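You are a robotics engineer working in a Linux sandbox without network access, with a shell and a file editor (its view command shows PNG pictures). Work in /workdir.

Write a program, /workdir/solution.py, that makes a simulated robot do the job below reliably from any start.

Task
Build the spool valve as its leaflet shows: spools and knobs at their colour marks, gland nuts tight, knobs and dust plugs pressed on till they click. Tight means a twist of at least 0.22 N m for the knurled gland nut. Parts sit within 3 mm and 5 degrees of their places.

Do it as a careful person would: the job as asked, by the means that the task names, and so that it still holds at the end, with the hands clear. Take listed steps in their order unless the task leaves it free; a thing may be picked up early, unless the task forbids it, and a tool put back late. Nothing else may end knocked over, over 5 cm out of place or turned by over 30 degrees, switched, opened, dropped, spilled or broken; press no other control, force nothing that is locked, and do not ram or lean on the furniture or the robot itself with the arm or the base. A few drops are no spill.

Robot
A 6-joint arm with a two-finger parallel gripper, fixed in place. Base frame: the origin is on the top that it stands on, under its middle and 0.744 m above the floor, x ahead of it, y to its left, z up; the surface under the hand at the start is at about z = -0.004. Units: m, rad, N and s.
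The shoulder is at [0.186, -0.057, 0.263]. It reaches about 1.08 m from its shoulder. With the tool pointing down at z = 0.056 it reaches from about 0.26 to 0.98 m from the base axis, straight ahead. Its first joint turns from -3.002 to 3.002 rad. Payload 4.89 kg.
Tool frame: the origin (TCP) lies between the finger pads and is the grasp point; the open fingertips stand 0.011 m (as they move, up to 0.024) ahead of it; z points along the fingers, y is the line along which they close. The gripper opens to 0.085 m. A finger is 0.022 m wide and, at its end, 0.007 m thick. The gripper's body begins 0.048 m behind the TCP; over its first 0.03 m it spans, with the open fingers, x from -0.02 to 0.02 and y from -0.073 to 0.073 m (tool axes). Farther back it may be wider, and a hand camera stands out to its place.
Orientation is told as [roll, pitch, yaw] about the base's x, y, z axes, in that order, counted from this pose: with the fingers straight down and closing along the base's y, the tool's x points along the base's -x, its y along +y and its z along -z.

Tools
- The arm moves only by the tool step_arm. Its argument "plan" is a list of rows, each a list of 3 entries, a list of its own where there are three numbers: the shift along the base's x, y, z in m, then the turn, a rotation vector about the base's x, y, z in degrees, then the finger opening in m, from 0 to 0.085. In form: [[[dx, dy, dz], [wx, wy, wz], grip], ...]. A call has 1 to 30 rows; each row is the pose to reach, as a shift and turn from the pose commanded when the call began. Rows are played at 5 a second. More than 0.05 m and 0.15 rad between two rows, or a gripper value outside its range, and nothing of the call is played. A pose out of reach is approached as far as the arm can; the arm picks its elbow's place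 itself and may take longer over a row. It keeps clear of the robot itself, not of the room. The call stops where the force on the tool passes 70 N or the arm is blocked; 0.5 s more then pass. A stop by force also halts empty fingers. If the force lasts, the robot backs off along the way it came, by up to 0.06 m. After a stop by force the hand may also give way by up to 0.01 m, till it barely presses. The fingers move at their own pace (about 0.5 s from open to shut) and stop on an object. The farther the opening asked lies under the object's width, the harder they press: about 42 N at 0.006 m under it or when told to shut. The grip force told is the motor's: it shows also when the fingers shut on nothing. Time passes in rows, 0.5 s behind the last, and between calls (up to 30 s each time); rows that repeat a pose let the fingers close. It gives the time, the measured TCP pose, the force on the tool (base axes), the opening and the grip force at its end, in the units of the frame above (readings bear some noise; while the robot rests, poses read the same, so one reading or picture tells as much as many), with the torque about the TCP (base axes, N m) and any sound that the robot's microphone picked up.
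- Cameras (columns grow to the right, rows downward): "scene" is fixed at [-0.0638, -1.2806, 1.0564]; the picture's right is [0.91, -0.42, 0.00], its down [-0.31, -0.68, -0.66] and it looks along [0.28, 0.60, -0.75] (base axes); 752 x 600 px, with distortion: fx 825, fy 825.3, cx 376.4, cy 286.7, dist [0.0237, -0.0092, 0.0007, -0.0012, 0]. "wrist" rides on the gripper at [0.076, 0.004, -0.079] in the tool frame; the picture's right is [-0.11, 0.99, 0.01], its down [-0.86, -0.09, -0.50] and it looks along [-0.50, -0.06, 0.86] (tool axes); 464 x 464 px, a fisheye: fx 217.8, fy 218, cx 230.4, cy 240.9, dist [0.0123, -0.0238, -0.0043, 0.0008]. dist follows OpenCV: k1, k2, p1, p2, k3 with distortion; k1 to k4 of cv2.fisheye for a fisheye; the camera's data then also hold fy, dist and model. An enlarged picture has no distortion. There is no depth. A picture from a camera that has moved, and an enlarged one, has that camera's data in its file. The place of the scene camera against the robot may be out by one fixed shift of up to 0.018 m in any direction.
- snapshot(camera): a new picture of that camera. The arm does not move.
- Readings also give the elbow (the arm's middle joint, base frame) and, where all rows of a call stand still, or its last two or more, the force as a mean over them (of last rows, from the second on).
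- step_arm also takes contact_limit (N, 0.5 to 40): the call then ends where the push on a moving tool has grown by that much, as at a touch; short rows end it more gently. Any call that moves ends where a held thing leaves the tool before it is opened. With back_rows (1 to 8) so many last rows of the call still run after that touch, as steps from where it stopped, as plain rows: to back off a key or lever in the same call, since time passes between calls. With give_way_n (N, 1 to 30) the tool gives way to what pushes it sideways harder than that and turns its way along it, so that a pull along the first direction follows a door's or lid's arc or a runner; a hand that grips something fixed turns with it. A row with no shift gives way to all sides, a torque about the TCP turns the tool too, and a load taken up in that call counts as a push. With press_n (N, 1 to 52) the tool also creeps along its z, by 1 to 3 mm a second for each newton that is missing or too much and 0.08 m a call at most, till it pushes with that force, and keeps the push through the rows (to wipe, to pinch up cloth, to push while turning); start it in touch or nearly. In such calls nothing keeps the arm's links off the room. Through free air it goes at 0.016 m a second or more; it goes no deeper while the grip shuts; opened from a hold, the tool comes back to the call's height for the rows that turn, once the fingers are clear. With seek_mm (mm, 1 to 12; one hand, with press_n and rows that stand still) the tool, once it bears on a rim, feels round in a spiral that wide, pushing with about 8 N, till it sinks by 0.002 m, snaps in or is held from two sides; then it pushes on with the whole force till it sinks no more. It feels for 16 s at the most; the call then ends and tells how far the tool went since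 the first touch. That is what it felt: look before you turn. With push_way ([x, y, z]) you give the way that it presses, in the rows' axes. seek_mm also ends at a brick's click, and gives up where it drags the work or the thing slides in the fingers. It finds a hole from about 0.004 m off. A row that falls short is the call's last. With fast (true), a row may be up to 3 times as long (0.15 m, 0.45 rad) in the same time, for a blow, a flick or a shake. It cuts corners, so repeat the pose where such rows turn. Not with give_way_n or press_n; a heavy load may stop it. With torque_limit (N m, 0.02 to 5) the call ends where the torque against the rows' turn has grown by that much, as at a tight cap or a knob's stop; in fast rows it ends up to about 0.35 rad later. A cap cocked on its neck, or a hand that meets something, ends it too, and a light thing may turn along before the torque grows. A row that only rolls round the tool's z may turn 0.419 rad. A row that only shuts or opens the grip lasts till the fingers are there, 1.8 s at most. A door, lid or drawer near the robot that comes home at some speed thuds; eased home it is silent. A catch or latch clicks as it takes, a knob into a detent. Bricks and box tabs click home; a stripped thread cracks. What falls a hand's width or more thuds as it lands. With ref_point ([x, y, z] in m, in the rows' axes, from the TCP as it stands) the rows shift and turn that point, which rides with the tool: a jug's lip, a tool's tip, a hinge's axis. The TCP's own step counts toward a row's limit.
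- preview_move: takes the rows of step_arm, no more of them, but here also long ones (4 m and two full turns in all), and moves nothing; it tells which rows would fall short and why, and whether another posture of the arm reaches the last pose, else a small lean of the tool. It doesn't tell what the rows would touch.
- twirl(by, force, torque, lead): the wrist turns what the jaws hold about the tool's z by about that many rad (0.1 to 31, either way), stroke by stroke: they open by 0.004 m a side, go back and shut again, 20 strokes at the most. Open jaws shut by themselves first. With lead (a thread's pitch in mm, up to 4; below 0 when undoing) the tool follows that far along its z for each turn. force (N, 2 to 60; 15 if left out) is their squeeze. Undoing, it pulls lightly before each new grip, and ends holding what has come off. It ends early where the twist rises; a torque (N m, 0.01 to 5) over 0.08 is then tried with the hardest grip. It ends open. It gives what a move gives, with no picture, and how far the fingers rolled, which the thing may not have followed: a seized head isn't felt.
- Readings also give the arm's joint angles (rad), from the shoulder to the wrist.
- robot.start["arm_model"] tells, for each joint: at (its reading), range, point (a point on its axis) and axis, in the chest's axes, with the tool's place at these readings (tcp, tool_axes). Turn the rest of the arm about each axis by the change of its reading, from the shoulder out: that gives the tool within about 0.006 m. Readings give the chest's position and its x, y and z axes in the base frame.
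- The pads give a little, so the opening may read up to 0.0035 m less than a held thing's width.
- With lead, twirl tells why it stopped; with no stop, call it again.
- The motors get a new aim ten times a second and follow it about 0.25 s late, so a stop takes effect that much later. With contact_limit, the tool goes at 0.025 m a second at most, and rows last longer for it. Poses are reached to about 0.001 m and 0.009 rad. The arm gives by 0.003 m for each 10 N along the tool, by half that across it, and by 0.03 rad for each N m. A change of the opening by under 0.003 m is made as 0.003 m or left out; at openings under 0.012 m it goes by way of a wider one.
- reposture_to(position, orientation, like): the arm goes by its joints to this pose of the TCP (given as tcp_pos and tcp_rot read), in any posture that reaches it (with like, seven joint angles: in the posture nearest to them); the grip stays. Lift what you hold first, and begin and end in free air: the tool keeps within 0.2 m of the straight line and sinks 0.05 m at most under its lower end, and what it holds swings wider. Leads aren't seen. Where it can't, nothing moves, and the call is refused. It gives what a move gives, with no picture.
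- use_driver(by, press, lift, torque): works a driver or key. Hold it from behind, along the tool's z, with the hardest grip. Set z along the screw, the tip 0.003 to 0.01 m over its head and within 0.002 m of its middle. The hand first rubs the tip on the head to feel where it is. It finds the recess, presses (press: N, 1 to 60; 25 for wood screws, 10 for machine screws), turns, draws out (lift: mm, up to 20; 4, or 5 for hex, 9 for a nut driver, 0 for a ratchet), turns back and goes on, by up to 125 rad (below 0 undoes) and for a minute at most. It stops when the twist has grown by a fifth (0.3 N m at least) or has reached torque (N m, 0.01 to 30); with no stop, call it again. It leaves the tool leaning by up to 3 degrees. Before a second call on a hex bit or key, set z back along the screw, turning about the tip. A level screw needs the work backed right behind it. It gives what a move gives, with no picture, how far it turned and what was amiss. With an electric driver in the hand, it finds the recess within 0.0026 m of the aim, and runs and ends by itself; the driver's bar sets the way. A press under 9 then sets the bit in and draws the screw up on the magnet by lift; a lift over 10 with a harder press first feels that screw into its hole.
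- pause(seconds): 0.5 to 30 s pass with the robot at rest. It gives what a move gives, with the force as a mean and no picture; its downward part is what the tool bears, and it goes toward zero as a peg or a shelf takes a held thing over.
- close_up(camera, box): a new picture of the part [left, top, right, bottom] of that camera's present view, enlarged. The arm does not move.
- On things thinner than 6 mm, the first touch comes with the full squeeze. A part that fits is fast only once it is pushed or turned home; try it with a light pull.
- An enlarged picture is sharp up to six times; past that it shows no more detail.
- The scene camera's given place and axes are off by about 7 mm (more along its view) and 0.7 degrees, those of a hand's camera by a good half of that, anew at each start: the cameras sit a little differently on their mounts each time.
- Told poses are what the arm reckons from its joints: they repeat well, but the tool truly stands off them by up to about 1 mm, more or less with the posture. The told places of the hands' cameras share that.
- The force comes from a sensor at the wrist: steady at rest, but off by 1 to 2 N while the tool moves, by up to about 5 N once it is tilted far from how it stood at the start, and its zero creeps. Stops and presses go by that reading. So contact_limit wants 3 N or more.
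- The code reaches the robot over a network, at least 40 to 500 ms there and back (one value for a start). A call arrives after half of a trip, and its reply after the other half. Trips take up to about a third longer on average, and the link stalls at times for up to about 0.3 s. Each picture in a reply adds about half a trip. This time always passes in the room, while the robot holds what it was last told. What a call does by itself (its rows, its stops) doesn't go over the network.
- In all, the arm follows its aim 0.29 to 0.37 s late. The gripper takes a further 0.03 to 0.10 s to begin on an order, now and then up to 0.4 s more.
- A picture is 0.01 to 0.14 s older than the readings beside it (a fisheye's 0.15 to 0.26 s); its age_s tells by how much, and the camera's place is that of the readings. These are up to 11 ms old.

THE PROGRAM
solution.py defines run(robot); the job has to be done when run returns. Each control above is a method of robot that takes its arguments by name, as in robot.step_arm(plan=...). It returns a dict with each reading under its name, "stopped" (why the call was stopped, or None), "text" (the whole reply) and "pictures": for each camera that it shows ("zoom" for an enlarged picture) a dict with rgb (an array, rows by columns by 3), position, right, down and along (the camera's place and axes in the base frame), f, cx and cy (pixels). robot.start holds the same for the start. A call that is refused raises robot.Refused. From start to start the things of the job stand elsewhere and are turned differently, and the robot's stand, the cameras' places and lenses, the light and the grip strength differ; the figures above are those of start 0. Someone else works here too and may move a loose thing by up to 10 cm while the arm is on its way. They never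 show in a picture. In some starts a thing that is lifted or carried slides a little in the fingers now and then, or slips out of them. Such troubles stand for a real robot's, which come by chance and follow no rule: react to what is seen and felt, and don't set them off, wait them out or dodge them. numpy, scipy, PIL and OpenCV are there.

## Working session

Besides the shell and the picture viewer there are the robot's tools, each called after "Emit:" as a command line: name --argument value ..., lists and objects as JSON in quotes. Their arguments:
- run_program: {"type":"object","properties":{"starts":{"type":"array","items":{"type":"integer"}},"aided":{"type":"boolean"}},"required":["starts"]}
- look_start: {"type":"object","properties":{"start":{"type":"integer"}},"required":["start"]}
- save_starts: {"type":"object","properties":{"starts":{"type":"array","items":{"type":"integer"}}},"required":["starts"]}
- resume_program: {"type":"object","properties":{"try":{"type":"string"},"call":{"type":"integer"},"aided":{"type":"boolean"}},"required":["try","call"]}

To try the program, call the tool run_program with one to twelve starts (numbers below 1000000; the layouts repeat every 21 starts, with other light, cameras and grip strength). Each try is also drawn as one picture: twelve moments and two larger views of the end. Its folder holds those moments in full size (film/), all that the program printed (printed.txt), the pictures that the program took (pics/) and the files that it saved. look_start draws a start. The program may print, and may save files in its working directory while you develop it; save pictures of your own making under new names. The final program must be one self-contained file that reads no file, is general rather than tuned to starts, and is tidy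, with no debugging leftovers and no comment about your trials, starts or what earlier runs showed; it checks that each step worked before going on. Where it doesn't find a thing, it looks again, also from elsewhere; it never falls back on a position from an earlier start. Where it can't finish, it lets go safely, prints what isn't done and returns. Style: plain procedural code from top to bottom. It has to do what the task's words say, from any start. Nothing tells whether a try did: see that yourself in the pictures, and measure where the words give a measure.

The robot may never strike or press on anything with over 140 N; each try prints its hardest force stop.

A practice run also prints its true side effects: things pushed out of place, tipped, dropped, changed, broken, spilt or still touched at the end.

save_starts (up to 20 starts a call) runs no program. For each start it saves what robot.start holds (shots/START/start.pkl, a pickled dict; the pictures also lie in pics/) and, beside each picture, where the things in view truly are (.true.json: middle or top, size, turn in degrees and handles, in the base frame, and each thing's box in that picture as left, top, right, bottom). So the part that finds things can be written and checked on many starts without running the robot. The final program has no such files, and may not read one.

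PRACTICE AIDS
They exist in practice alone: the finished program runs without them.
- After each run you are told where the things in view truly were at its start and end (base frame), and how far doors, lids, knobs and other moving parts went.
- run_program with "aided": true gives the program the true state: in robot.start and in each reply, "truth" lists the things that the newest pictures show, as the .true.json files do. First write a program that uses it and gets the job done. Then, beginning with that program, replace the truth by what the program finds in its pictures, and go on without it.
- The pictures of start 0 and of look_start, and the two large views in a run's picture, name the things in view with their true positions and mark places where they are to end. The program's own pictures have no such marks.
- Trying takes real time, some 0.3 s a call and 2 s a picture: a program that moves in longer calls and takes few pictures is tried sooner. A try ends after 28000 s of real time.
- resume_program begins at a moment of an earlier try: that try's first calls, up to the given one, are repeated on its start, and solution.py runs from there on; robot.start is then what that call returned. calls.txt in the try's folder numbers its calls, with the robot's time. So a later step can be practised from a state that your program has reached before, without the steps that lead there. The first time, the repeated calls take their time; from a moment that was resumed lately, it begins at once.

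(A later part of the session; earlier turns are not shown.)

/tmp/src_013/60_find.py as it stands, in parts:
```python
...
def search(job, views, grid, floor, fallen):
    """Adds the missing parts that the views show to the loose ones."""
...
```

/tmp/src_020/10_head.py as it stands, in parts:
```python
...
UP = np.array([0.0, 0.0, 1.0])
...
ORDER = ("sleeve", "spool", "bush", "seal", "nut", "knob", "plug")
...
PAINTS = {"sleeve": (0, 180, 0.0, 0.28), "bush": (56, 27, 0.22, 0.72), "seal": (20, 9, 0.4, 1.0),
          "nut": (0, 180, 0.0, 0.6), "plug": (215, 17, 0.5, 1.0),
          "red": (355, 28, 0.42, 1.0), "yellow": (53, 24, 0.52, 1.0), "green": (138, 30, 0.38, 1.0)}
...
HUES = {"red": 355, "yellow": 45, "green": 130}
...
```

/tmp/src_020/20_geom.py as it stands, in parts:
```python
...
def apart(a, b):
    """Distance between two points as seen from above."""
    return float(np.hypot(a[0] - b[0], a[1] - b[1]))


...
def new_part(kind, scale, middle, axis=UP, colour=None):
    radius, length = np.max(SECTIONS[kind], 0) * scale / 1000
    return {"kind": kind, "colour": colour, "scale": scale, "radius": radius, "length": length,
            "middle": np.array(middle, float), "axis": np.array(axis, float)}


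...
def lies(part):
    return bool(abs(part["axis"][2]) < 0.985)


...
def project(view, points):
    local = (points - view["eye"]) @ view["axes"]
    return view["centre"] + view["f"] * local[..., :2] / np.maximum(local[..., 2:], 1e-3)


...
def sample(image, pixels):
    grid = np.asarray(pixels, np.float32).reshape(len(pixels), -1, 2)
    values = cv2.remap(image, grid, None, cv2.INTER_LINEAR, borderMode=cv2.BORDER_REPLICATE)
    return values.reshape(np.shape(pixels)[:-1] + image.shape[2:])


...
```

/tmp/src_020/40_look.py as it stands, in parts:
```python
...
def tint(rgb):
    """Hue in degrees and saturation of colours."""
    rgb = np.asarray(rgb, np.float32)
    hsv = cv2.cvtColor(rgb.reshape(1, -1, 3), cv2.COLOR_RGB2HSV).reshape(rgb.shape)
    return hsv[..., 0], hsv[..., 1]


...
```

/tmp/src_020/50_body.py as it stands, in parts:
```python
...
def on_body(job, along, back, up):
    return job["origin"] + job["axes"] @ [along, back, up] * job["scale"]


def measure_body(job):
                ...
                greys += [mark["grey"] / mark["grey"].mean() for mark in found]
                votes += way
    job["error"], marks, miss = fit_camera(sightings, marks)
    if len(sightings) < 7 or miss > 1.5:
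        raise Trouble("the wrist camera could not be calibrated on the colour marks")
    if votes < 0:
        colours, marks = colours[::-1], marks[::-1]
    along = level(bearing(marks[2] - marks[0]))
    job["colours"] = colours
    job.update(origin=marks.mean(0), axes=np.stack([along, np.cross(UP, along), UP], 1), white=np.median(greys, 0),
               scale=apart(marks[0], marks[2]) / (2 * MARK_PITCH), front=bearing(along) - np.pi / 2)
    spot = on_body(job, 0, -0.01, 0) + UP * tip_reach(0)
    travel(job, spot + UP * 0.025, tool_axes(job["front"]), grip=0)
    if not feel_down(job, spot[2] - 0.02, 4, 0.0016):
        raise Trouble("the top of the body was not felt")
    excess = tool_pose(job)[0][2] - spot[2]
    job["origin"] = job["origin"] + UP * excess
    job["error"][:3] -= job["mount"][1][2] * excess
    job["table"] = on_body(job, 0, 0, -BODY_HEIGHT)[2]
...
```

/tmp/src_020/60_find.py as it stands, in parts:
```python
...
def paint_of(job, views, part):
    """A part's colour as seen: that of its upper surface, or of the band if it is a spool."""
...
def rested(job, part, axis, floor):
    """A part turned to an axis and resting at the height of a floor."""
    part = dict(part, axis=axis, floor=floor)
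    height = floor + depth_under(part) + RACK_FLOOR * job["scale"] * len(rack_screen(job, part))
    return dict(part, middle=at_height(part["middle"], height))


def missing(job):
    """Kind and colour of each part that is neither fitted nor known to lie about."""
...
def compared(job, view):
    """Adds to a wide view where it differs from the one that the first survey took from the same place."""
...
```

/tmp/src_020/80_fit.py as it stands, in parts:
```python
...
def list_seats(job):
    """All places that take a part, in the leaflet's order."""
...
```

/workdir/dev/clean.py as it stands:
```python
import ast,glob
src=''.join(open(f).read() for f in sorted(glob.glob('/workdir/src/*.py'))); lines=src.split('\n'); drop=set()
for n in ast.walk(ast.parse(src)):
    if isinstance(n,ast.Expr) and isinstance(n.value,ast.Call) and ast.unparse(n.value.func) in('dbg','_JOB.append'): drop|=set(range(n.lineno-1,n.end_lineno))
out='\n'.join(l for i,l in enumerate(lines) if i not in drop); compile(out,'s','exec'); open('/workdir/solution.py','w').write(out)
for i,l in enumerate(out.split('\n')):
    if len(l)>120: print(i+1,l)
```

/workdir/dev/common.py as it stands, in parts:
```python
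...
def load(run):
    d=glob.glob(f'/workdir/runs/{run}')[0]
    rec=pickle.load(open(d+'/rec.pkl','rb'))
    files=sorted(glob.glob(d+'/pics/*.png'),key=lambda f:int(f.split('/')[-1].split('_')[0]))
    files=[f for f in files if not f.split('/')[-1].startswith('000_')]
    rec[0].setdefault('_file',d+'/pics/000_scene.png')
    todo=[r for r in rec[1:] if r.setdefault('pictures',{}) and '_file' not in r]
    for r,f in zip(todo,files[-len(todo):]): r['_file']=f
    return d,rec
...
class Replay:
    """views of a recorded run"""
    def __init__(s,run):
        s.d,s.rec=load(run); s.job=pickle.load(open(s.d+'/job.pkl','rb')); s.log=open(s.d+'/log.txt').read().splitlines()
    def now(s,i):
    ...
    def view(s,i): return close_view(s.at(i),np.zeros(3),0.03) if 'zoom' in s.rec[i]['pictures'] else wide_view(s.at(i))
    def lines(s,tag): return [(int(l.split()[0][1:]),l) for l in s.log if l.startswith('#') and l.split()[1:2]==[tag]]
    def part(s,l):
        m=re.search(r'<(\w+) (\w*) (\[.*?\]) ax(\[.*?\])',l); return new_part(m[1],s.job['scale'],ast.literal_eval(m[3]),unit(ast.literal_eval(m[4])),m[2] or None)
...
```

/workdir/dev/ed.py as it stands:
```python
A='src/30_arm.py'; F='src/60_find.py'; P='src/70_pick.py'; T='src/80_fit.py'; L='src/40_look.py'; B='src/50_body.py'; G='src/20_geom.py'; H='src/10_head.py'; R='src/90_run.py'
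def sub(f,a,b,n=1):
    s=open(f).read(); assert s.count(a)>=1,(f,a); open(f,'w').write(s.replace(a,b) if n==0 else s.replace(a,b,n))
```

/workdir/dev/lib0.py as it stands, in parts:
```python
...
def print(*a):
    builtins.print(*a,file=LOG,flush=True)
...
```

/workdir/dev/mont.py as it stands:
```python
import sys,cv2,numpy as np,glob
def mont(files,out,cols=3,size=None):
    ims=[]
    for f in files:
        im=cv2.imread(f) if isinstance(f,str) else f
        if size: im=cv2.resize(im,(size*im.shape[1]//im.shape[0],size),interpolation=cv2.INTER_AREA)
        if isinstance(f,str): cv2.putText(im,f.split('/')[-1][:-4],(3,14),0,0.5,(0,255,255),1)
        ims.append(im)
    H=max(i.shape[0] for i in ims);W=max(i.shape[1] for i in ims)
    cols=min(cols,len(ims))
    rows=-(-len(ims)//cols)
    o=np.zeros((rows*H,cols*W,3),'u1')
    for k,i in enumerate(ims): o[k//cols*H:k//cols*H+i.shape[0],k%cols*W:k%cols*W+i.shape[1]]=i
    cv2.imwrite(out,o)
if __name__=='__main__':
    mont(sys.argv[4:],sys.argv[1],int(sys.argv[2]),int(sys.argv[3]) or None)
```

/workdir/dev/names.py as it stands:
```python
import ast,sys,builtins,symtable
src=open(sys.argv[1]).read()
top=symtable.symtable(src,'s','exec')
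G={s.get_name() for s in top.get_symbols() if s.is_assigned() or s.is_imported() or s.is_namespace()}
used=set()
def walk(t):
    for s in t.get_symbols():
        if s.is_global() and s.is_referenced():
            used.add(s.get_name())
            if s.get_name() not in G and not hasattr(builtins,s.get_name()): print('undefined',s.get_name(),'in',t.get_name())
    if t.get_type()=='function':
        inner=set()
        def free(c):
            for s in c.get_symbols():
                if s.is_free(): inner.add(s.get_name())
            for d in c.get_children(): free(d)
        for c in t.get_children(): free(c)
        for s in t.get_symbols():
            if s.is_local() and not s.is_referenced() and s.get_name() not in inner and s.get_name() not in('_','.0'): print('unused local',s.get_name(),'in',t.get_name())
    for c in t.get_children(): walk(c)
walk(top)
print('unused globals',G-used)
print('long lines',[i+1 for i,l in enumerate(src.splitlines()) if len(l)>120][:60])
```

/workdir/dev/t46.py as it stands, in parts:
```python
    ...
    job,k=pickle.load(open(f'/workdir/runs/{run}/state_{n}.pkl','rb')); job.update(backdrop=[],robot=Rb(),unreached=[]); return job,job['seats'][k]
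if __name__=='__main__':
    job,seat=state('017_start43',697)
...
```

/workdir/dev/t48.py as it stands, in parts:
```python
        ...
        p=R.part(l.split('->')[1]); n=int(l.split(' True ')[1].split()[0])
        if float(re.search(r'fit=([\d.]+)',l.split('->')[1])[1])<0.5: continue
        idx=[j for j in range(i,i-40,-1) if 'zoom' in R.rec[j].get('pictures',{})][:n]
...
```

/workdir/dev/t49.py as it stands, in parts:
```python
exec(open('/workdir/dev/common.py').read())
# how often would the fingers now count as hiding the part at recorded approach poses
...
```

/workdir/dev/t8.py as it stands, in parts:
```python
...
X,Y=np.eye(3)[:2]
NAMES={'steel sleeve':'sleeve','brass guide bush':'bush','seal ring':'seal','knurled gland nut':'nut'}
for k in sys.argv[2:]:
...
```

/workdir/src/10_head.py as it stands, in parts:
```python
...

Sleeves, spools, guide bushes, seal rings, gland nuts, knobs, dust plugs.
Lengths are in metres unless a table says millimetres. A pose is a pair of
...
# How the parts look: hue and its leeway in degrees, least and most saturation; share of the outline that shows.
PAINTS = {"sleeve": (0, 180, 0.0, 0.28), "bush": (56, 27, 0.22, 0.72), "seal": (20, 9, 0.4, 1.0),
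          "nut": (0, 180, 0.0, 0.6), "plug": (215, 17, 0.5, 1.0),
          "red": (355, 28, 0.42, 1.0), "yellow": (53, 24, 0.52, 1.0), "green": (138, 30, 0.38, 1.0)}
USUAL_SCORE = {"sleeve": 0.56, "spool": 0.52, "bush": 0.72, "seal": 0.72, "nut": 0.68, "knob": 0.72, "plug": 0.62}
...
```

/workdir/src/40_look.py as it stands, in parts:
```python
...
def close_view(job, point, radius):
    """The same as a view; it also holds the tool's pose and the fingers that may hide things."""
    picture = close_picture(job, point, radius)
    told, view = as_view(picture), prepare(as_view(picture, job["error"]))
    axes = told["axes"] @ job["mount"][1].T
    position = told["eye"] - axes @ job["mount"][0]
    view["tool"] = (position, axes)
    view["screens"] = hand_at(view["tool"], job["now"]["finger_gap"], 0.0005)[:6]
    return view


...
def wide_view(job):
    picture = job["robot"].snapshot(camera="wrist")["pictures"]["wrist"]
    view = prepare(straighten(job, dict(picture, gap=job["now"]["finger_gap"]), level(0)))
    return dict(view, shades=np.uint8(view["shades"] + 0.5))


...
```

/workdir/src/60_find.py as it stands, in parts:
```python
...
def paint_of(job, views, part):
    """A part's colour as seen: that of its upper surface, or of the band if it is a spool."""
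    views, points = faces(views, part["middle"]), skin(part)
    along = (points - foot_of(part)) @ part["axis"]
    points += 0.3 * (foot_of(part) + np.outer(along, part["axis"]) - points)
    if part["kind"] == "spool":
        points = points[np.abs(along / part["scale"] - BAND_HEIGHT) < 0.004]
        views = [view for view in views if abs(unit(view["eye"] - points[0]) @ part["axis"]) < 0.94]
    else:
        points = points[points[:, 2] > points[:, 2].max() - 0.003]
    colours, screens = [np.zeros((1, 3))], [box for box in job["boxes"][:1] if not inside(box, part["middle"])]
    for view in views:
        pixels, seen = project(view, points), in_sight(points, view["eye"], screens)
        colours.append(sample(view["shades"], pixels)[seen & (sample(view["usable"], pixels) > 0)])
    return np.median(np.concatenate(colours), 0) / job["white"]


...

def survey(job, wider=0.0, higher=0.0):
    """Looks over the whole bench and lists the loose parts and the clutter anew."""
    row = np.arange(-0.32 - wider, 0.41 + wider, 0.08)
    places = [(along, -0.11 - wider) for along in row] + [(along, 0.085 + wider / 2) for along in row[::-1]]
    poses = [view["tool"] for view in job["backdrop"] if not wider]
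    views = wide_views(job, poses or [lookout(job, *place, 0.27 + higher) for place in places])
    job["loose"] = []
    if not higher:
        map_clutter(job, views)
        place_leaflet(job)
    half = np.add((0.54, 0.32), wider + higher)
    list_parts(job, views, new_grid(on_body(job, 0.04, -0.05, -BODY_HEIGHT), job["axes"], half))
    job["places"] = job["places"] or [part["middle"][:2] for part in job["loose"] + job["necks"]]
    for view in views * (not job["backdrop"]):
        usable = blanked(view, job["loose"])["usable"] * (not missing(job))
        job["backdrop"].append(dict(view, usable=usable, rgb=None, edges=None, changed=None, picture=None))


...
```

```bash
cd /workdir && cat > dev/t50.py <<'EOF'
exec(open('/workdir/dev/common.py').read())
import os
dbg=lambda *a:None
NM={'steel sleeve':'sleeve','brass guide bush':'bush','seal ring':'seal','knurled gland nut':'nut','dust plug':'plug'}
def true_parts(R,upto):
    out={}
    for r in R.rec[:upto+1]:
        for t in r.get('truth',[]):
            n=t['name']; col=None
            if n.endswith('banded spool'): k,col='spool',n.split('-')[0]
            elif n.endswith(' knob'): k,col='knob',n.split()[0]
            elif n in NM: k=NM[n]
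            else: continue
            p=new_part(k,R.job['scale'],t['centre'],UP,col); p=rested(R.job,p,UP,R.job['table'])
            out[(k,col,*np.round(np.array(t['centre'][:2])*50))]=p
    res=[]
    for p in out.values():
        if all(apart(p['middle'],q['middle'])>0.01 for q in res): res.append(p)
    return res
if __name__=='__main__':
    D=pickle.load(open('/tmp/paint.pkl','rb')) if os.path.exists('/tmp/paint.pkl') else {}
    seen={k.split('start')[1] for k in D}
    for run in sorted(glob.glob('/workdir/runs/0*/job.pkl'))[::-1]:
        run=run.split('/')[-2]; s=run.split('start')[1]
        if s in seen or run<'011': continue
        try:
            R=Replay(run); W=[i for i,r in enumerate(R.rec) if i and 'wrist' in r['pictures']][:20]
            if len(W)<20 or 'white' not in R.job: continue
            V=[R.view(i) for i in W]; P=true_parts(R,W[-1])
            wide=[(p['kind'],p['colour'],paint_of(R.job,V,p)*R.job['white'],p['middle']) for p in P]
            close=[]
            for i,l in R.lines('LOCATE')[:45]:
                p=R.part(l)
                if float(re.search(r'fit=([\d.]+)',l)[1])>0.7 and not lies(p): close.append((p['kind'],p['colour'],paint_of(R.job,[R.view(i)],p)*R.job['white'],i))
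            D[run]=dict(white=R.job['white'],wide=wide,close=close); seen.add(s)
        except Exception as e: print(run,repr(e)[:100])
    pickle.dump(D,open('/tmp/paint.pkl','wb')); print(len(D))
EOF
timeout 570 python dev/t50.py 2>&1 | cut -c1-200 | tail; cat > dev/t51.py <<'EOF'
exec(open('/workdir/dev/common.py').read())
D=pickle.load(open('/tmp/paint.pkl','rb'))
for run,d in sorted(D.items()):
    def f(rows,k): return ' '.join('%d/%.2f'%tuple(map(float,tint(r[2]/d['white']))) for r in [r for r in rows if r[0]==k][:3])
    print(run[9:].ljust(3),d['white'].round(2),'seal',f(d['wide'],'seal'),'|',f(d['close'],'seal')[:8],' bush',f(d['wide'],'bush'))
EOF
python dev/t51.py | cut -c1-130
```

```text
38
3   [0.97 1.01 1.03] seal 23/0.71 23/0.68 22/0.70 | 17/0.77   bush 46/0.48 44/0.46 47/0.49
0   [1.1  0.96 0.94] seal 21/0.74 21/0.71 21/0.73 |   bush 43/0.54 44/0.52 45/0.55
1   [1.09 1.01 0.9 ] seal 21/0.61 23/0.69 23/0.70 | 22/0.78   bush 38/0.47 39/0.47 38/0.45
2   [1.   1.02 0.98] seal 23/0.70 23/0.69 22/0.69 | 22/0.76   bush 38/0.48 38/0.49 37/0.46
4   [1.02 1.03 0.96] seal 20/0.70 21/0.69 21/0.71 | 21/0.77   bush 37/0.52 36/0.50 36/0.52
5   [1.11 1.   0.89] seal 20/0.68 23/0.69 23/0.74 | 22/0.82   bush 36/0.44 36/0.48 35/0.47
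6   [1.   1.   1.01] seal 21/0.66 22/0.65 20/0.62 | 17/0.69   bush 44/0.50 42/0.51 43/0.48
7   [1.04 0.95 1.  ] seal 25/0.70 24/0.75 24/0.72 |   bush 52/0.53 55/0.51 49/0.58
8   [1.02 1.02 0.97] seal 18/0.65 21/0.70 20/0.68 | 20/0.72   bush 38/0.52 37/0.56 39/0.54
9   [0.97 0.97 1.06] seal 23/0.71 22/0.70 22/0.69 | 21/0.81   bush 41/0.60 42/0.56 43/0.56
21  [1.   0.96 1.05] seal 20/0.69 21/0.69 21/0.71 | 17/0.72   bush 46/0.55 45/0.56 46/0.56
22  [1.01 0.96 1.03] seal 16/0.57 18/0.65 18/0.66 | 19/0.75   bush 42/0.56 42/0.52 41/0.55
28  [0.92 1.03 1.05] seal 17/0.67 16/0.68 17/0.66 |   bush 35/0.55 35/0.55 34/0.57
29  [1.04 0.97 1.  ] seal 19/0.66 21/0.69 21/0.67 | 19/0.71   bush 42/0.52 41/0.57 51/0.49
26  [1.01 1.04 0.95] seal 15/0.74 15/0.73 16/0.74 | 23/0.81   bush 32/0.52 34/0.55 34/0.54
42  [0.99 1.02 0.99] seal 19/0.64 21/0.65 20/0.67 | 21/0.72   bush 36/0.51 37/0.49 36/0.51
43  [0.95 1.   1.05] seal 21/0.65 23/0.72 22/0.73 | 23/0.71   bush 38/0.60 38/0.57 38/0.58
23  [1.01 1.03 0.96] seal 21/0.72 20/0.71 20/0.71 | 25/0.80   bush 37/0.50 38/0.51 38/0.48
24  [1.02 1.01 0.97] seal 19/0.71 18/0.69 19/0.70 | 19/0.75   bush 36/0.61 36/0.55 36/0.58
25  [1.02 1.04 0.95] seal 20/0.75 21/0.75 22/0.77 | 21/0.84   bush 33/0.52 33/0.50 34/0.53
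27  [0.98 1.   1.03] seal 23/0.65 25/0.64 21/0.61 | 20/0.71   bush 46/0.57 46/0.56 47/0.55
30  [1.06 0.98 0.96] seal 28/0.74 26/0.72 27/0.71 | 18/0.82   bush 54/0.51 57/0.50 57/0.46
49  [1.   1.06 0.94] seal 16/0.70 17/0.73 17/0.70 | 21/0.83   bush 34/0.49 32/0.49 31/0.58
50  [1.03 1.   0.98] seal 22/0.62 24/0.68 24/0.68 | 20/0.74   bush 44/0.47 44/0.51 44/0.48
44  [1.03 0.99 0.97] seal 19/0.68 20/0.67 18/0.67 | 17/0.75   bush 41/0.52 40/0.52 42/0.48
45  [1.05 0.96 1.  ] seal 24/0.69 24/0.66 24/0.67 | 22/0.83   bush 47/0.51 45/0.47 46/0.51
46  [1.04 0.99 0.97] seal 20/0.68 20/0.69 21/0.71 | 20/0.76   bush 40/0.49 40/0.50 40/0.52
47  [1.08 0.96 0.95] seal 23/0.75 25/0.72 25/0.73 | 19/0.71   bush 44/0.54 41/0.57 42/0.59
48  [1.   1.03 0.97] seal 20/0.73 21/0.72 18/0.65 | 23/0.81   bush 39/0.58 40/0.54 39/0.55
51  [1.08 0.99 0.94] seal 23/0.75 23/0.74 23/0.72 | 20/0.77   bush 44/0.54 46/0.52 46/0.52
63  [1.04 0.96 1.  ] seal 27/0.67 26/0.65 25/0.68 | 23/0.75   bush 50/0.48 49/0.48 47/0.50
12  [0.97 0.98 1.05] seal 28/0.66 30/0.79 30/0.74 | 19/0.71  bush 52/0.49 49/0.48 48/0.51
31  [0.98 1.04 0.98] seal 19/0.75 20/0.73 19/0.74 | 25/0.84  bush 32/0.55 32/0.56 29/0.56
32  [1.   1.01 0.99] seal 19/0.68 20/0.69 22/0.67 | 20/0.71  bush 35/0.47 35/0.51 35/0.51
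33  [1. 1. 1.] seal 18/0.69 20/0.77 21/0.73 | 24/0.88  bush 34/0.51 35/0.55 33/0.54
34  [0.99 1.   1.01] seal 20/0.73 20/0.70 18/0.67 | 17/0.65  bush 40/0.52 39/0.56 40/0.55
35  [1.02 1.04 0.94] seal 21/0.71 22/0.73 21/0.79 | 22/0.76  bush 39/0.57 39/0.58 39/0.57
36  [1.02 0.99 0.99] seal 29/0.62 26/0.60 28/0.65 | 17/0.73  bush 53/0.48 49/0.42 53/0.48
```

```bash
cd /workdir && cat > dev/t52.py <<'EOF'
__name__='x'; exec(open('/workdir/dev/t50.py').read())
for run in ['022_start12','022_start31']:
    R=Replay(run); job=R.job; W=[i for i,r in enumerate(R.rec) if i and 'wrist' in r['pictures']][:20]
    pts=np.array([on_body(job,a,b,0) for a in (-0.09,-0.0325,0.0325,0.09) for b in (0.005,0.02,0.045)])
    P=[p for p in true_parts(R,W[-1]) if p['kind']=='seal']
    print(run,job['white'].round(2))
    for i in W:
        v=R.view(i); px=project(v,pts); u=sample(v['usable'],px)>0
        g=np.median(sample(v['shades'],px)[u],0) if u.any() else np.ones(3)
        print(' ',i,(g/g.mean()).round(2),int(g.mean()),[ (paint_of(job,[v],p)*job['white']).astype(int).tolist() for p in P if apart(p['middle'],v['eye'])<0.27])
EOF
timeout 300 python dev/t52.py 2>&1 | cut -c1-120
```

```text
022_start12 [0.97 0.98 1.05]
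  40 [0.9  1.05 1.05] 137 [[198, 123, 53]]
  42 [0.9  1.05 1.05] 143 [[204, 127, 54]]
  44 [0.91 1.05 1.04] 151 [[0, 0, 0], [205, 129, 54]]
  46 [0.91 1.05 1.04] 149 [[0, 0, 0], [194, 126, 54]]
  48 [0.91 1.05 1.04] 152 [[0, 0, 0]]
  50 [0.92 1.05 1.04] 163 [[0, 0, 0]]
  52 [0.94 1.04 1.02] 151 []
  54 [0.92 1.04 1.03] 154 []
  56 [0.92 1.05 1.03] 154 []
  58 [0.92 1.05 1.04] 153 []
  60 [0.91 1.05 1.05] 144 [[182, 109, 40]]
  62 [0.91 1.05 1.05] 144 [[189, 114, 43]]
  64 [0.91 1.05 1.04] 157 [[195, 118, 45]]
  66 [0.92 1.04 1.03] 180 [[146, 94, 53], [207, 128, 50]]
  68 [0.93 1.04 1.03] 192 [[141, 92, 52], [192, 125, 57]]
  70 [0.93 1.04 1.03] 176 [[127, 80, 42]]
  72 [0.93 1.04 1.03] 173 [[127, 83, 45], [172, 109, 46]]
  74 [0.93 1.05 1.03] 185 [[133, 89, 50], [181, 116, 51]]
  76 [1. 1. 1.] 1 [[125, 87, 52], [180, 115, 53]]
  78 [1. 1. 1.] 1 [[194, 125, 58]]
022_start31 [0.98 1.04 0.98]
  41 [0.98 1.   1.02] 128 []
  43 [0.98 0.99 1.03] 127 []
  45 [0.98 0.99 1.02] 125 []
  47 [0.98 0.99 1.02] 130 [[0, 0, 0]]
  49 [0.99 0.99 1.02] 133 [[0, 0, 0], [169, 85, 34]]
  51 [1.   0.98 1.02] 140 [[0, 0, 0], [0, 0, 0], [185, 99, 50]]
  53 [0.99 0.99 1.02] 143 [[178, 98, 43], [194, 102, 48]]
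  55 [0.99 1.   1.02] 136 [[193, 98, 44]]
  57 [0.99 0.99 1.02] 130 [[184, 97, 43]]
  59 [0.98 0.99 1.03] 122 [[173, 94, 43]]
  61 [0.98 0.99 1.03] 122 [[173, 98, 50], [180, 100, 55]]
  63 [0.97 0.99 1.04] 117 [[168, 95, 49], [0, 0, 0]]
  65 [0.99 0.99 1.03] 132 [[169, 99, 51], [179, 100, 49], [0, 0, 0]]
  67 [0.98 0.99 1.03] 141 [[185, 103, 49], [184, 100, 48], [0, 0, 0]]
  69 [0.99 0.99 1.02] 164 [[198, 105, 50], [197, 104, 48]]
  71 [1.   0.98 1.02] 161 [[197, 102, 45], [198, 102, 45]]
  73 [1.   0.98 1.01] 155 [[194, 100, 44], [186, 98, 48]]
  75 [1.   0.98 1.02] 150 [[186, 97, 46], [174, 97, 50]]
  77 [1.01 0.98 1.01] 167 [[200, 109, 57]]
  79 [1.   0.99 1.01] 124 []
```

```bash
cd /workdir && cat > /tmp/e.py <<'EOF'
exec(open('dev/ed.py').read())
sub(L,'''    view["tool"] = (position, axes)
''','''    view.update(sort="close", tool=(position, axes))
''')
sub(L,'return dict(view, shades=np.uint8(view["shades"] + 0.5))','return dict(view, sort="wide", shades=np.uint8(view["shades"] + 0.5))')
sub(B,'''    job["colours"] = colours
    job.update(origin=marks.mean(0), axes=np.stack([along, np.cross(UP, along), UP], 1), white=np.median(greys, 0),
''','''    job["casts"] = {"close": np.median(greys, 0)}
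    job.update(origin=marks.mean(0), axes=np.stack([along, np.cross(UP, along), UP], 1), colours=colours,
''')
sub(F,'''        colours.append(sample(view["shades"], pixels)[seen & (sample(view["usable"], pixels) > 0)])
    return np.median(np.concatenate(colours), 0) / job["white"]
''','''        shades = sample(view["shades"], pixels) / job["casts"][view["sort"]]
        colours.append(shades[seen & (sample(view["usable"], pixels) > 0)])
    return np.median(np.concatenate(colours), 0)
''')
sub(F,'''def survey(job, wider''','''def colour_cast(job, views):
    """How some wide views show the body's grey top; enlarged pictures have another cast."""
    spots = itertools.product((-0.09, -0.0325, 0.0325, 0.09), (0.005, 0.02, 0.045))
    points, greys = np.array([on_body(job, along, back, 0) for along, back in spots]), []
    for view in views:
        pixels = project(view, points)
        greys.extend(sample(view["shades"], pixels)[sample(view["usable"], pixels) > 0] + 1.0)
    return np.median(greys / np.mean(greys, 1, keepdims=True), 0)


def survey(job, wider''')
sub(F,'''    job["loose"] = []
    if not higher:''','''    job["casts"].setdefault("wide", colour_cast(job, views))
    job["loose"] = []
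    if not higher:''')
sub('dev/common.py','''s.log=open(s.d+'/log.txt').read().splitlines()''','''s.log=open(s.d+'/log.txt').read().splitlines(); s.job.setdefault('casts',{'close':s.job.get('white')})''')
sub('dev/t50.py',"if len(W)<20 or 'white' not in R.job: continue","if len(W)<20 or R.job['casts']['close'] is None: continue")
sub('dev/t50.py',"P=true_parts(R,W[-1])","P=true_parts(R,W[-1]); R.job['casts']['wide']=colour_cast(R.job,V)")
sub('dev/t50.py',"*R.job['white']","",0)
sub('dev/t50.py',"white=R.job['white']","white=R.job['casts']")
sub('dev/t50.py',"            D[run]=","""            seated=[]
            for i,l in R.lines('SEATED'):
                m=re.search(r'SEATED (\\w+) \\w+ (\\w+).*\\] ([\\d.]+) ([\\d.]+) \\[([-\\d.e]+), ([-\\d.e]+)\\]',l)
                if m and float(m[3])>0.7 and float(m[4])>0.5: seated.append((m[1],m[2] if m[1] in('spool','knob') else None,float(m[5]),float(m[6]),i))
            D[run]=""")
sub('dev/t50.py',"close=close","close=close,seated=seated")
EOF
python /tmp/e.py; rm /tmp/paint.pkl; timeout 570 python dev/t50.py 2>&1 | cut -c1-200 | tail -3; cat > dev/t51.py <<'EOF'
exec(open('/workdir/dev/common.py').read())
D=pickle.load(open('/tmp/paint.pkl','rb'))
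for k,c in [(k,c) for k in ORDER for c in (HUES if k in('spool','knob') else [None])]:
    m,sp,lo,hi=PAINTS[c or k]
    print(k,c or '',f'window {m-sp}..{m+sp} sat {lo}..{hi}')
    for w in ('wide','close','seated'):
        X=np.array([(r[2],r[3]) if w=='seated' else tuple(map(float,tint(r[2]+12*(k=='nut')))) for d in D.values() for r in d[w] if r[:2]==(k,c) and (w=='seated' or r[2].max()>0)])
        if not len(X): continue
        h=(X[:,0]-m+180)%360-180+m; s=X[:,1]
        print(f'    {w:6} n{len(h):3} hue {h.min():.0f} {h.mean():.0f}±{h.std():.1f} {h.max():.0f}  sat {s.min():.2f} {s.mean():.2f}±{s.std():.2f} {s.max():.2f}')
EOF
python dev/t51.py | cut -c1-130
```

```text
38
sleeve  window -180..180 sat 0.0..0.28
    wide   n114 hue -178 46±105.7 180  sat 0.00 0.03±0.01 0.07
    close  n127 hue -179 -3±156.5 180  sat 0.00 0.06±0.04 0.17
    seated n 85 hue -180 51±137.3 180  sat 0.01 0.03±0.02 0.11
spool red window 327..383 sat 0.42..1.0
    wide   n 38 hue 352 361±4.6 369  sat 0.32 0.48±0.07 0.59
    close  n 41 hue 346 358±5.2 371  sat 0.32 0.50±0.05 0.58
    seated n 25 hue 352 357±3.8 365  sat 0.53 0.59±0.03 0.64
spool yellow window 29..77 sat 0.52..1.0
    wide   n 38 hue 37 47±2.9 52  sat 0.40 0.52±0.06 0.69
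    close  n 38 hue 39 52±8.2 76  sat 0.48 0.58±0.06 0.69
    seated n 24 hue 41 46±2.8 51  sat 0.60 0.66±0.03 0.74
spool green window 108..168 sat 0.38..1.0
    wide   n 38 hue 137 147±5.3 158  sat 0.25 0.47±0.09 0.64
    close  n 41 hue 137 148±5.7 161  sat 0.48 0.57±0.04 0.66
    seated n 17 hue 143 149±4.9 158  sat 0.61 0.65±0.03 0.74
bush  window 29..83 sat 0.22..0.72
    wide   n114 hue 33 40±3.2 49  sat 0.42 0.53±0.04 0.61
    close  n113 hue 33 40±2.8 46  sat 0.49 0.56±0.04 0.66
    seated n 77 hue 30 43±8.8 78  sat 0.33 0.54±0.07 0.69
seal  window 11..29 sat 0.4..1.0
    wide   n114 hue 13 21±2.2 25  sat 0.58 0.70±0.04 0.80
    close  n115 hue 12 20±2.3 26  sat 0.59 0.75±0.06 0.88
    seated n 76 hue 15 20±2.3 26  sat 0.67 0.73±0.04 0.82
nut  window -180..180 sat 0.0..0.6
    wide   n 80 hue -166 -156±3.4 -148  sat 0.17 0.24±0.03 0.28
    close  n135 hue -167 -157±4.3 -142  sat 0.12 0.30±0.09 0.53
    seated n 89 hue -165 -159±3.1 -147  sat 0.33 0.44±0.04 0.52
knob red window 327..383 sat 0.42..1.0
    wide   n 38 hue 353 362±4.2 370  sat 0.56 0.64±0.04 0.75
    close  n 45 hue 352 360±3.9 367  sat 0.58 0.68±0.04 0.76
    seated n 34 hue 350 357±3.8 364  sat 0.59 0.64±0.03 0.69
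knob yellow window 29..77 sat 0.52..1.0
    wide   n 38 hue 40 44±2.4 48  sat 0.64 0.73±0.04 0.82
    close  n 55 hue 37 42±3.2 47  sat 0.67 0.76±0.05 0.88
    seated n 30 hue 40 44±2.2 48  sat 0.66 0.72±0.04 0.82
knob green window 108..168 sat 0.38..1.0
    wide   n  2 hue 137 141±4.6 146  sat 0.60 0.61±0.01 0.63
    close  n 37 hue 138 146±3.0 152  sat 0.60 0.70±0.04 0.81
    seated n 32 hue 139 149±3.7 154  sat 0.64 0.71±0.03 0.79
plug  window 198..232 sat 0.5..1.0
    close  n 80 hue 210 215±2.6 220  sat 0.67 0.74±0.04 0.84
    seated n 52 hue 210 214±2.3 220  sat 0.70 0.77±0.03 0.83
```

```bash
cd /workdir && cat > /tmp/e.py <<'EOF'
exec(open('dev/ed.py').read())
sub(H,'''"bush": (56, 27, 0.22, 0.72), "seal": (20, 9, 0.4, 1.0),
          "nut": (0, 180, 0.0, 0.6)''','''"bush": (56, 28, 0.22, 0.74), "seal": (18, 12, 0.4, 1.0),
          "nut": (0, 180, 0.0, 0.68)''')
sub(H,'"yellow": (53, 24, 0.52, 1.0), "green": (138, 30, 0.38, 1.0)','"yellow": (60, 31, 0.52, 1.0), "green": (141, 32, 0.38, 1.0)')
EOF
python /tmp/e.py; cat > dev/t53.py <<'EOF'
__name__='x'; exec(open('/workdir/dev/t50.py').read())
_TRUTH=[]; asked=[]
def inspect(job,lead): asked.append('%s%s%.2f'%(lead['kind'],'L' if lies(lead) else '',lead['score'])); return lead if lead['score']>0.5 and not lies(lead) else None
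runs=sorted(pickle.load(open('/tmp/paint.pkl','rb')))[int(sys.argv[1])::2]
for run in runs:
    R=Replay(run); job=dict(R.job)
    job.update(failed=[],doubted=[],backdrop=[],leaflet=np.zeros((0,3)),places=[],rack=[],unreached=[],fitted=list(job['necks']),seats=[]); list_seats(job); job.setdefault('own',np.zeros((0,3)))
    W=[i for i,r in enumerate(R.rec) if i and 'wrist' in r['pictures']][:20]
    wide_views=lambda job,poses:[compared(job,dict(R.view(i),tool=None)) for i in W]
    asked.clear(); survey(job)
    wrong=[(p['kind'],p['colour']) for p in true_parts(R,W[-1]) if not any((q['kind'],q['colour'])==(p['kind'],p['colour']) and apart(p['middle'],q['middle'])<0.006 for q in job['loose'])]
    print(run,len(job['loose']),missing(job),wrong,asked,flush=True)
EOF
(timeout 570 python dev/t53.py 0 > /tmp/a.txt 2>&1 &  timeout 570 python dev/t53.py 1 > /tmp/b.txt 2>&1; wait); cat /tmp/a.txt /tmp/b.txt | cut -c1-150
```

```text
012_start3 20 [] [] []
013_start1 20 [] [] []
013_start4 20 [] [] []
013_start6 20 [] [] []
013_start8 20 [] [] []
016_start21 20 [] [] ['sleeve0.57']
016_start28 20 [] [] ['spool0.77']
017_start26 20 [] [] []
017_start43 20 [] [] []
018_start24 20 [] [] []
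018_start27 20 [] [] []
018_start49 20 [] [] []
019_start44 20 [] [] []
019_start46 20 [] [] ['sleeve0.79']
019_start48 20 [] [] []
019_start63 20 [] [] ['knob0.66']
022_start31 20 [] [] []
022_start33 20 [] [] []
022_start35 20 [] [] ['sleeve0.59']
013_start0 20 [] [] ['spool0.77', 'sleeve0.53']
013_start2 20 [] [] ['spool0.79', 'spool0.77']
013_start5 20 [] [] []
013_start7 20 [] [] ['spool0.80']
013_start9 20 [] [] []
016_start22 20 [] [] []
016_start29 20 [] [] ['spool0.73', 'spool0.60']
017_start42 20 [] [] []
018_start23 20 [] [] []
018_start25 20 [] [] ['sleeve0.73']
018_start30 20 [] [] []
018_start50 20 [] [] ['spool0.72']
019_start45 20 [] [('spool', 'yellow')] ['spool0.73']
019_start47 20 [] [] []
019_start51 20 [] [] []
022_start12 20 [] [] []
022_start32 20 [] [] []
022_start34 20 [] [] []
022_start36 20 [] [] ['sleeve0.79', 'sleeve0.72']
```

```bash
cd /workdir && python dev/clean.py | cut -c1-200; python dev/names.py solution.py | grep -v "unused local" | cut -c1-200; grep -c "dbg\|_JOB\|truth" solution.py; cp -r src /tmp/src_023; md5sum solution.py
```

```text
unused globals {'run'}
long lines []
0
c3c31c2bc5316b048286cf94c831aa93  solution.py
```

Emit:
run_program --starts '[12,52,53,54,55,56,57]'

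```text
start 12: the program ran to its end; ended at 1035 s after 434 calls; force stops 0; side effects: none; picture: runs/023_start12/film.png
truly, at the start (base frame, m): steel sleeve middle [0.181, -0.278, 0.023], turned -109.0 degrees; brass guide bush middle [0.438, -0.62, 0.002], turned -117.0 degrees; seal ring middle [0.392, -0.492, 0.001], turned -17.0 degrees; red-banded spool middle [0.391, -0.226, 0.054], turned 107.0 degrees; steel sleeve middle [0.285, -0.358, 0.023], turned 62.0 degrees; brass guide bush middle [0.424, -0.411, 0.002], turned -62.0 degrees; seal ring middle [0.475, -0.815, 0.001], turned 59.0 degrees; yellow-banded spool middle [0.381, -0.28, 0.054], turned 51.0 degrees; steel sleeve middle [0.226, -0.368, 0.023], turned 140.0 degrees; brass guide bush middle [0.434, -0.342, 0.002], turned 136.0 degrees; seal ring middle [0.291, -0.216, 0.001], turned 140.0 degrees; green-banded spool middle [0.372, -0.334, 0.054], turned -25.0 degrees; knurled gland nut middle [0.299, -0.919, 0.007], turned 84.0 degrees; red knob middle [0.213, -0.461, 0.011], turned 1.0 degrees; knurled gland nut middle [0.17, -0.616, 0.007], turned -153.0 degrees; yellow knob middle [0.171, -0.436, 0.011], turned -111.0 degrees
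truly, at the end (base frame, m): red-banded spool middle [0.332, -0.463, 0.056], turned 86.0 degrees; yellow-banded spool middle [0.333, -0.53, 0.056], turned 51.0 degrees; green-banded spool middle [0.335, -0.599, 0.056], turned -26.0 degrees; knurled gland nut middle [0.335, -0.598, 0.07], turned 67.0 degrees; red knob middle [0.332, -0.463, 0.111], turned 2.0 degrees; knurled gland nut middle [0.332, -0.462, 0.07], turned -52.0 degrees; yellow knob middle [0.333, -0.53, 0.111], turned -111.0 degrees; knurled gland nut middle [0.334, -0.53, 0.07], turned 154.0 degrees; green knob middle [0.335, -0.599, 0.111], turned 171.0 degrees; dust plug middle [0.283, -0.498, 0.061], turned 72.0 degrees; dust plug middle [0.285, -0.566, 0.061], turned 82.0 degrees; valve leaflet middle [0.614, -0.621, 0.123], turned -82.0 degrees; spool holder middle [0.381, -0.28, 0.012], turned -100.0 degrees
The valve is built.

start 52: the program ran to its end; ended at 1366 s after 599 calls; force stops 0; side effects: none; picture: runs/023_start52/film.png
truly, at the start (base frame, m): steel sleeve middle [0.163, -0.541, 0.022], turned -126.0 degrees; brass guide bush middle [0.382, -0.449, 0.002], turned 44.0 degrees; seal ring middle [0.424, -0.527, 0.001], turned -1.0 degrees; red-banded spool middle [0.388, -0.273, 0.051], turned 114.0 degrees; steel sleeve middle [0.207, -0.377, 0.022], turned 116.0 degrees; brass guide bush middle [0.238, -0.753, 0.002], turned 174.0 degrees; seal ring middle [0.405, -0.595, 0.001], turned 155.0 degrees; yellow-banded spool middle [0.327, -0.356, 0.051], turned -86.0 degrees; steel sleeve middle [0.196, -0.285, 0.022], turned 180.0 degrees; brass guide bush middle [0.44, -0.171, 0.002], turned -90.0 degrees; seal ring middle [0.162, -0.805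, 0.001], turned -22.0 degrees; green-banded spool middle [0.358, -0.315, 0.051], turned -22.0 degrees; knurled gland nut middle [0.339, -0.71, 0.007], turned 59.0 degrees; red knob middle [0.244, -0.838, 0.011], turned 108.0 degrees; knurled gland nut middle [0.256, -0.907, 0.007], turned 117.0 degrees; yellow knob middle [0.154, -0.416, 0.011], turned 18.0 degrees
truly, at the end (base frame, m): red-banded spool middle [0.315, -0.458, 0.053], turned 104.0 degrees; yellow-banded spool middle [0.316, -0.522, 0.053], turned -98.0 degrees; green-banded spool middle [0.317, -0.586, 0.053], turned -22.0 degrees; knurled gland nut middle [0.315, -0.458, 0.067], turned -30.0 degrees; red knob middle [0.315, -0.458, 0.104], turned 108.0 degrees; knurled gland nut middle [0.316, -0.522, 0.067], turned -22.0 degrees; yellow knob middle [0.316, -0.522, 0.104], turned 17.0 degrees; knurled gland nut middle [0.317, -0.586, 0.067], turned -155.0 degrees; green knob middle [0.317, -0.586, 0.104], turned 59.0 degrees; dust plug middle [0.269, -0.554, 0.057], turned 65.0 degrees; dust plug middle [0.269, -0.49, 0.057], turned -79.0 degrees; spool holder middle [0.358, -0.315, 0.011], turned -126.0 degrees; valve leaflet middle [0.592, -0.501, 0.122], turned -92.0 degrees
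The valve is built.

start 53: the program ran to its end; ended at 1042 s after 433 calls; force stops 0; side effects: none; picture: runs/023_start53/film.png
truly, at the start (base frame, m): steel sleeve middle [0.649, -0.161, 0.025], turned -167.0 degrees; brass guide bush middle [0.704, -0.237, 0.004], turned -40.0 degrees; seal ring middle [0.331, -0.087, 0.003], turned 164.0 degrees; red-banded spool middle [0.442, 0.012, 0.056], turned 175.0 degrees; steel sleeve middle [0.365, -0.259, 0.025], turned -121.0 degrees; brass guide bush middle [0.786, -0.499, 0.004], turned 124.0 degrees; seal ring middle [0.619, -0.08, 0.003], turned -3.0 degrees; yellow-banded spool middle [0.529, -0.055, 0.056], turned -24.0 degrees; steel sleeve middle [0.51, -0.354, 0.025], turned 21.0 degrees; brass guide bush middle [0.401, -0.211, 0.004], turned 81.0 degrees; seal ring middle [0.358, 0.031, 0.003], turned -24.0 degrees; green-banded spool middle [0.485, -0.021, 0.056], turned 106.0 degrees; knurled gland nut middle [0.427, -0.094, 0.009], turned -19.0 degrees; red knob middle [0.644, -0.284, 0.013], turned 73.0 degrees; knurled gland nut middle [0.818, -0.261, 0.009], turned 136.0 degrees; yellow knob middle [0.613, -0.451, 0.013], turned 71.0 degrees
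truly, at the end (base frame, m): red-banded spool middle [0.508, -0.116, 0.058], turned 175.0 degrees; yellow-banded spool middle [0.557, -0.162, 0.058], turned -25.0 degrees; green-banded spool middle [0.606, -0.209, 0.058], turned 106.0 degrees; knurled gland nut middle [0.607, -0.209, 0.073], turned -157.0 degrees; red knob middle [0.508, -0.116, 0.113], turned 153.0 degrees; knurled gland nut middle [0.508, -0.116, 0.073], turned -49.0 degrees; yellow knob middle [0.557, -0.162, 0.113], turned 122.0 degrees; knurled gland nut middle [0.557, -0.162, 0.073], turned -65.0 degrees; green knob middle [0.606, -0.209, 0.113], turned -142.0 degrees; dust plug middle [0.499, -0.175, 0.063], turned 15.0 degrees; dust plug middle [0.548, -0.222, 0.063], turned -65.0 degrees; spool holder middle [0.485, -0.021, 0.014], turned -38.0 degrees; valve leaflet middle [0.743, 0.072, 0.133], turned -44.0 degrees
The valve is built.

start 54: the program ran to its end; ended at 1177 s after 444 calls; force stops 0; side effects: none; picture: runs/023_start54/film.png
truly, at the start (base frame, m): steel sleeve middle [0.181, -0.278, 0.023], turned -109.0 degrees; brass guide bush middle [0.438, -0.62, 0.002], turned -117.0 degrees; seal ring middle [0.392, -0.492, 0.001], turned -17.0 degrees; red-banded spool middle [0.391, -0.226, 0.054], turned 107.0 degrees; steel sleeve middle [0.285, -0.358, 0.023], turned 62.0 degrees; brass guide bush middle [0.424, -0.411, 0.002], turned -62.0 degrees; seal ring middle [0.475, -0.815, 0.001], turned 59.0 degrees; yellow-banded spool middle [0.381, -0.28, 0.054], turned 51.0 degrees; steel sleeve middle [0.226, -0.368, 0.023], turned 140.0 degrees; brass guide bush middle [0.434, -0.342, 0.002], turned 136.0 degrees; seal ring middle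 [0.291, -0.216, 0.001], turned 140.0 degrees; green-banded spool middle [0.372, -0.334, 0.054], turned -25.0 degrees; knurled gland nut middle [0.299, -0.919, 0.007], turned 84.0 degrees; red knob middle [0.213, -0.461, 0.011], turned 1.0 degrees; knurled gland nut middle [0.17, -0.616, 0.007], turned -153.0 degrees; yellow knob middle [0.171, -0.436, 0.011], turned -111.0 degrees
truly, at the end (base frame, m): knurled gland nut middle [0.335, -0.598, 0.07], turned 16.0 degrees; red knob middle [0.332, -0.462, 0.111], turned 1.0 degrees; knurled gland nut middle [0.332, -0.462, 0.07], turned -59.0 degrees; yellow knob middle [0.334, -0.53, 0.111], turned -113.0 degrees; knurled gland nut middle [0.334, -0.53, 0.07], turned 153.0 degrees; green knob middle [0.335, -0.598, 0.111], turned 171.0 degrees; dust plug middle [0.283, -0.498, 0.061], turned 72.0 degrees; dust plug middle [0.285, -0.566, 0.061], turned 82.0 degrees; valve leaflet middle [0.614, -0.621, 0.123], turned -82.0 degrees; spool holder middle [0.381, -0.28, 0.012], turned -100.0 degrees
The valve is built.

start 55: the program ran to its end; ended at 1274 s after 505 calls; force stops 0; side effects: none; picture: runs/023_start55/film.png
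truly, at the start (base frame, m): steel sleeve middle [0.511, -0.171, 0.024], turned 82.0 degrees; brass guide bush middle [0.279, -0.63, 0.004], turned -110.0 degrees; seal ring middle [0.464, -0.578, 0.003], turned -106.0 degrees; red-banded spool middle [0.425, -0.359, 0.054], turned -70.0 degrees; steel sleeve middle [0.284, -0.361, 0.024], turned 58.0 degrees; brass guide bush middle [0.564, -0.599, 0.004], turned 97.0 degrees; seal ring middle [0.232, -0.567, 0.003], turned 47.0 degrees; yellow-banded spool middle [0.401, -0.256, 0.054], turned 80.0 degrees; steel sleeve middle [0.498, -0.378, 0.024], turned -71.0 degrees; brass guide bush middle [0.466, -0.503, 0.004], turned 77.0 degrees; seal ring middle [0.305, -0.537, 0.003], turned 94.0 degrees; green-banded spool middle [0.413, -0.308, 0.054], turned 93.0 degrees; knurled gland nut middle [0.229, -0.74, 0.009], turned -154.0 degrees; red knob middle [0.466, -0.864, 0.012], turned -72.0 degrees; knurled gland nut middle [0.327, -0.713, 0.009], turned 124.0 degrees; yellow knob middle [0.335, -0.407, 0.012], turned 180.0 degrees
truly, at the end (base frame, m): red-banded spool middle [0.4, -0.486, 0.056], turned -69.0 degrees; yellow-banded spool middle [0.408, -0.551, 0.056], turned 80.0 degrees; green-banded spool middle [0.415, -0.615, 0.056], turned 93.0 degrees; knurled gland nut middle [0.4, -0.486, 0.07], turned 17.0 degrees; red knob middle [0.4, -0.486, 0.108], turned -132.0 degrees; knurled gland nut middle [0.408, -0.551, 0.07], turned -83.0 degrees; yellow knob middle [0.408, -0.551, 0.108], turned -120.0 degrees; knurled gland nut middle [0.415, -0.616, 0.07], turned 175.0 degrees; green knob middle [0.415, -0.615, 0.108], turned 154.0 degrees; dust plug middle [0.356, -0.524, 0.06], turned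 -39.0 degrees; dust plug middle [0.364, -0.589, 0.06], turned 150.0 degrees; spool holder middle [0.413, -0.307, 0.013], turned -77.0 degrees; valve leaflet middle [0.683, -0.473, 0.124], turned -79.0 degrees
The valve is built.

start 56: the program ran to its end; ended at 1105 s after 435 calls; force stops 0; side effects: none; picture: runs/023_start56/film.png
truly, at the start (base frame, m): steel sleeve middle [0.529, -0.503, 0.021], turned 143.0 degrees; seal ring middle [0.298, -0.484, 0.001], turned -57.0 degrees; red-banded spool middle [0.445, -0.284, 0.05], turned -116.0 degrees; steel sleeve middle [0.307, -0.308, 0.021], turned 116.0 degrees; brass guide bush middle [0.358, -0.679, 0.002], turned 4.0 degrees; seal ring middle [0.231, -0.6, 0.001], turned 121.0 degrees; yellow-banded spool middle [0.437, -0.233, 0.05], turned -45.0 degrees; steel sleeve middle [0.256, -0.406, 0.021], turned 17.0 degrees; brass guide bush middle [0.442, -0.369, 0.002], turned 73.0 degrees; seal ring middle [0.582, -0.828, 0.001], turned 49.0 degrees; green-banded spool middle [0.428, -0.183, 0.05], turned 171.0 degrees; knurled gland nut middle [0.261, -0.716, 0.007], turned 94.0 degrees; red knob middle [0.42, -0.62, 0.01], turned 42.0 degrees; knurled gland nut middle [0.367, -0.805, 0.007], turned -173.0 degrees; yellow knob middle [0.229, -0.446, 0.01], turned -69.0 degrees; knurled gland nut middle [0.494, -0.747, 0.007], turned -53.0 degrees
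truly, at the end (base frame, m): red-banded spool middle [0.391, -0.431, 0.052], turned -117.0 degrees; yellow-banded spool middle [0.397, -0.494, 0.052], turned -46.0 degrees; green-banded spool middle [0.402, -0.557, 0.052], turned 170.0 degrees; knurled gland nut middle [0.402, -0.557, 0.066], turned -171.0 degrees; red knob middle [0.391, -0.431, 0.103], turned 112.0 degrees; knurled gland nut middle [0.391, -0.431, 0.066], turned -78.0 degrees; yellow knob middle [0.397, -0.494, 0.103], turned -69.0 degrees; knurled gland nut middle [0.397, -0.494, 0.066], turned 48.0 degrees; green knob middle [0.402, -0.557, 0.103], turned 65.0 degrees; dust plug middle [0.348, -0.467, 0.057], turned -86.0 degrees; dust plug middle [0.353, -0.53, 0.057], turned 83.0 degrees; valve leaflet middle [0.685, -0.57, 0.121], turned -78.0 degrees; spool holder middle [0.437, -0.233, 0.011], turned -80.0 degrees
The valve is built.

start 57: the program ran to its end; ended at 1084 s after 423 calls; force stops 0; side effects: none; picture: runs/023_start57/film.png
truly, at the start (base frame, m): steel sleeve middle [0.618, -0.167, 0.022], turned -55.0 degrees; brass guide bush middle [0.223, -0.473, 0.001], turned -176.0 degrees; seal ring middle [0.336, -0.198, 0.0], turned 62.0 degrees; red-banded spool middle [0.664, -0.424, 0.053], turned -12.0 degrees; steel sleeve middle [0.491, -0.495, 0.022], turned -27.0 degrees; brass guide bush middle [0.402, -0.441, 0.001], turned -22.0 degrees; seal ring middle [0.497, -0.278, 0.0], turned -84.0 degrees; yellow-banded spool middle [0.773, -0.438, 0.053], turned -168.0 degrees; steel sleeve middle [0.781, -0.222, 0.022], turned -59.0 degrees; brass guide bush middle [0.585, -0.447, 0.001], turned -176.0 degrees; seal ring middle [0.69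, -0.205, 0.0], turned 27.0 degrees; green-banded spool middle [0.719, -0.431, 0.053], turned 83.0 degrees; knurled gland nut middle [0.4, -0.234, 0.006], turned 139.0 degrees; red knob middle [0.205, -0.378, 0.01], turned 49.0 degrees; knurled gland nut middle [0.314, -0.334, 0.006], turned -39.0 degrees; yellow knob middle [0.559, -0.198, 0.01], turned -101.0 degrees
truly, at the end (base frame, m): red-banded spool middle [0.533, -0.366, 0.055], turned -12.0 degrees; yellow-banded spool middle [0.465, -0.365, 0.055], turned -168.0 degrees; green-banded spool middle [0.398, -0.363, 0.055], turned 82.0 degrees; knurled gland nut middle [0.465, -0.365, 0.069], turned -51.0 degrees; red knob middle [0.533, -0.366, 0.11], turned 49.0 degrees; knurled gland nut middle [0.398, -0.363, 0.069], turned 51.0 degrees; yellow knob middle [0.465, -0.365, 0.11], turned -101.0 degrees; knurled gland nut middle [0.533, -0.367, 0.069], turned -85.0 degrees; green knob middle [0.398, -0.363, 0.11], turned -169.0 degrees; dust plug middle [0.501, -0.316, 0.06], turned 158.0 degrees; dust plug middle [0.433, -0.314, 0.06], turned -139.0 degrees; valve leaflet middle [0.519, -0.657, 0.136], turned 177.0 degrees; spool holder middle [0.719, -0.431, 0.011], turned 173.0 degrees
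The valve is built.
```

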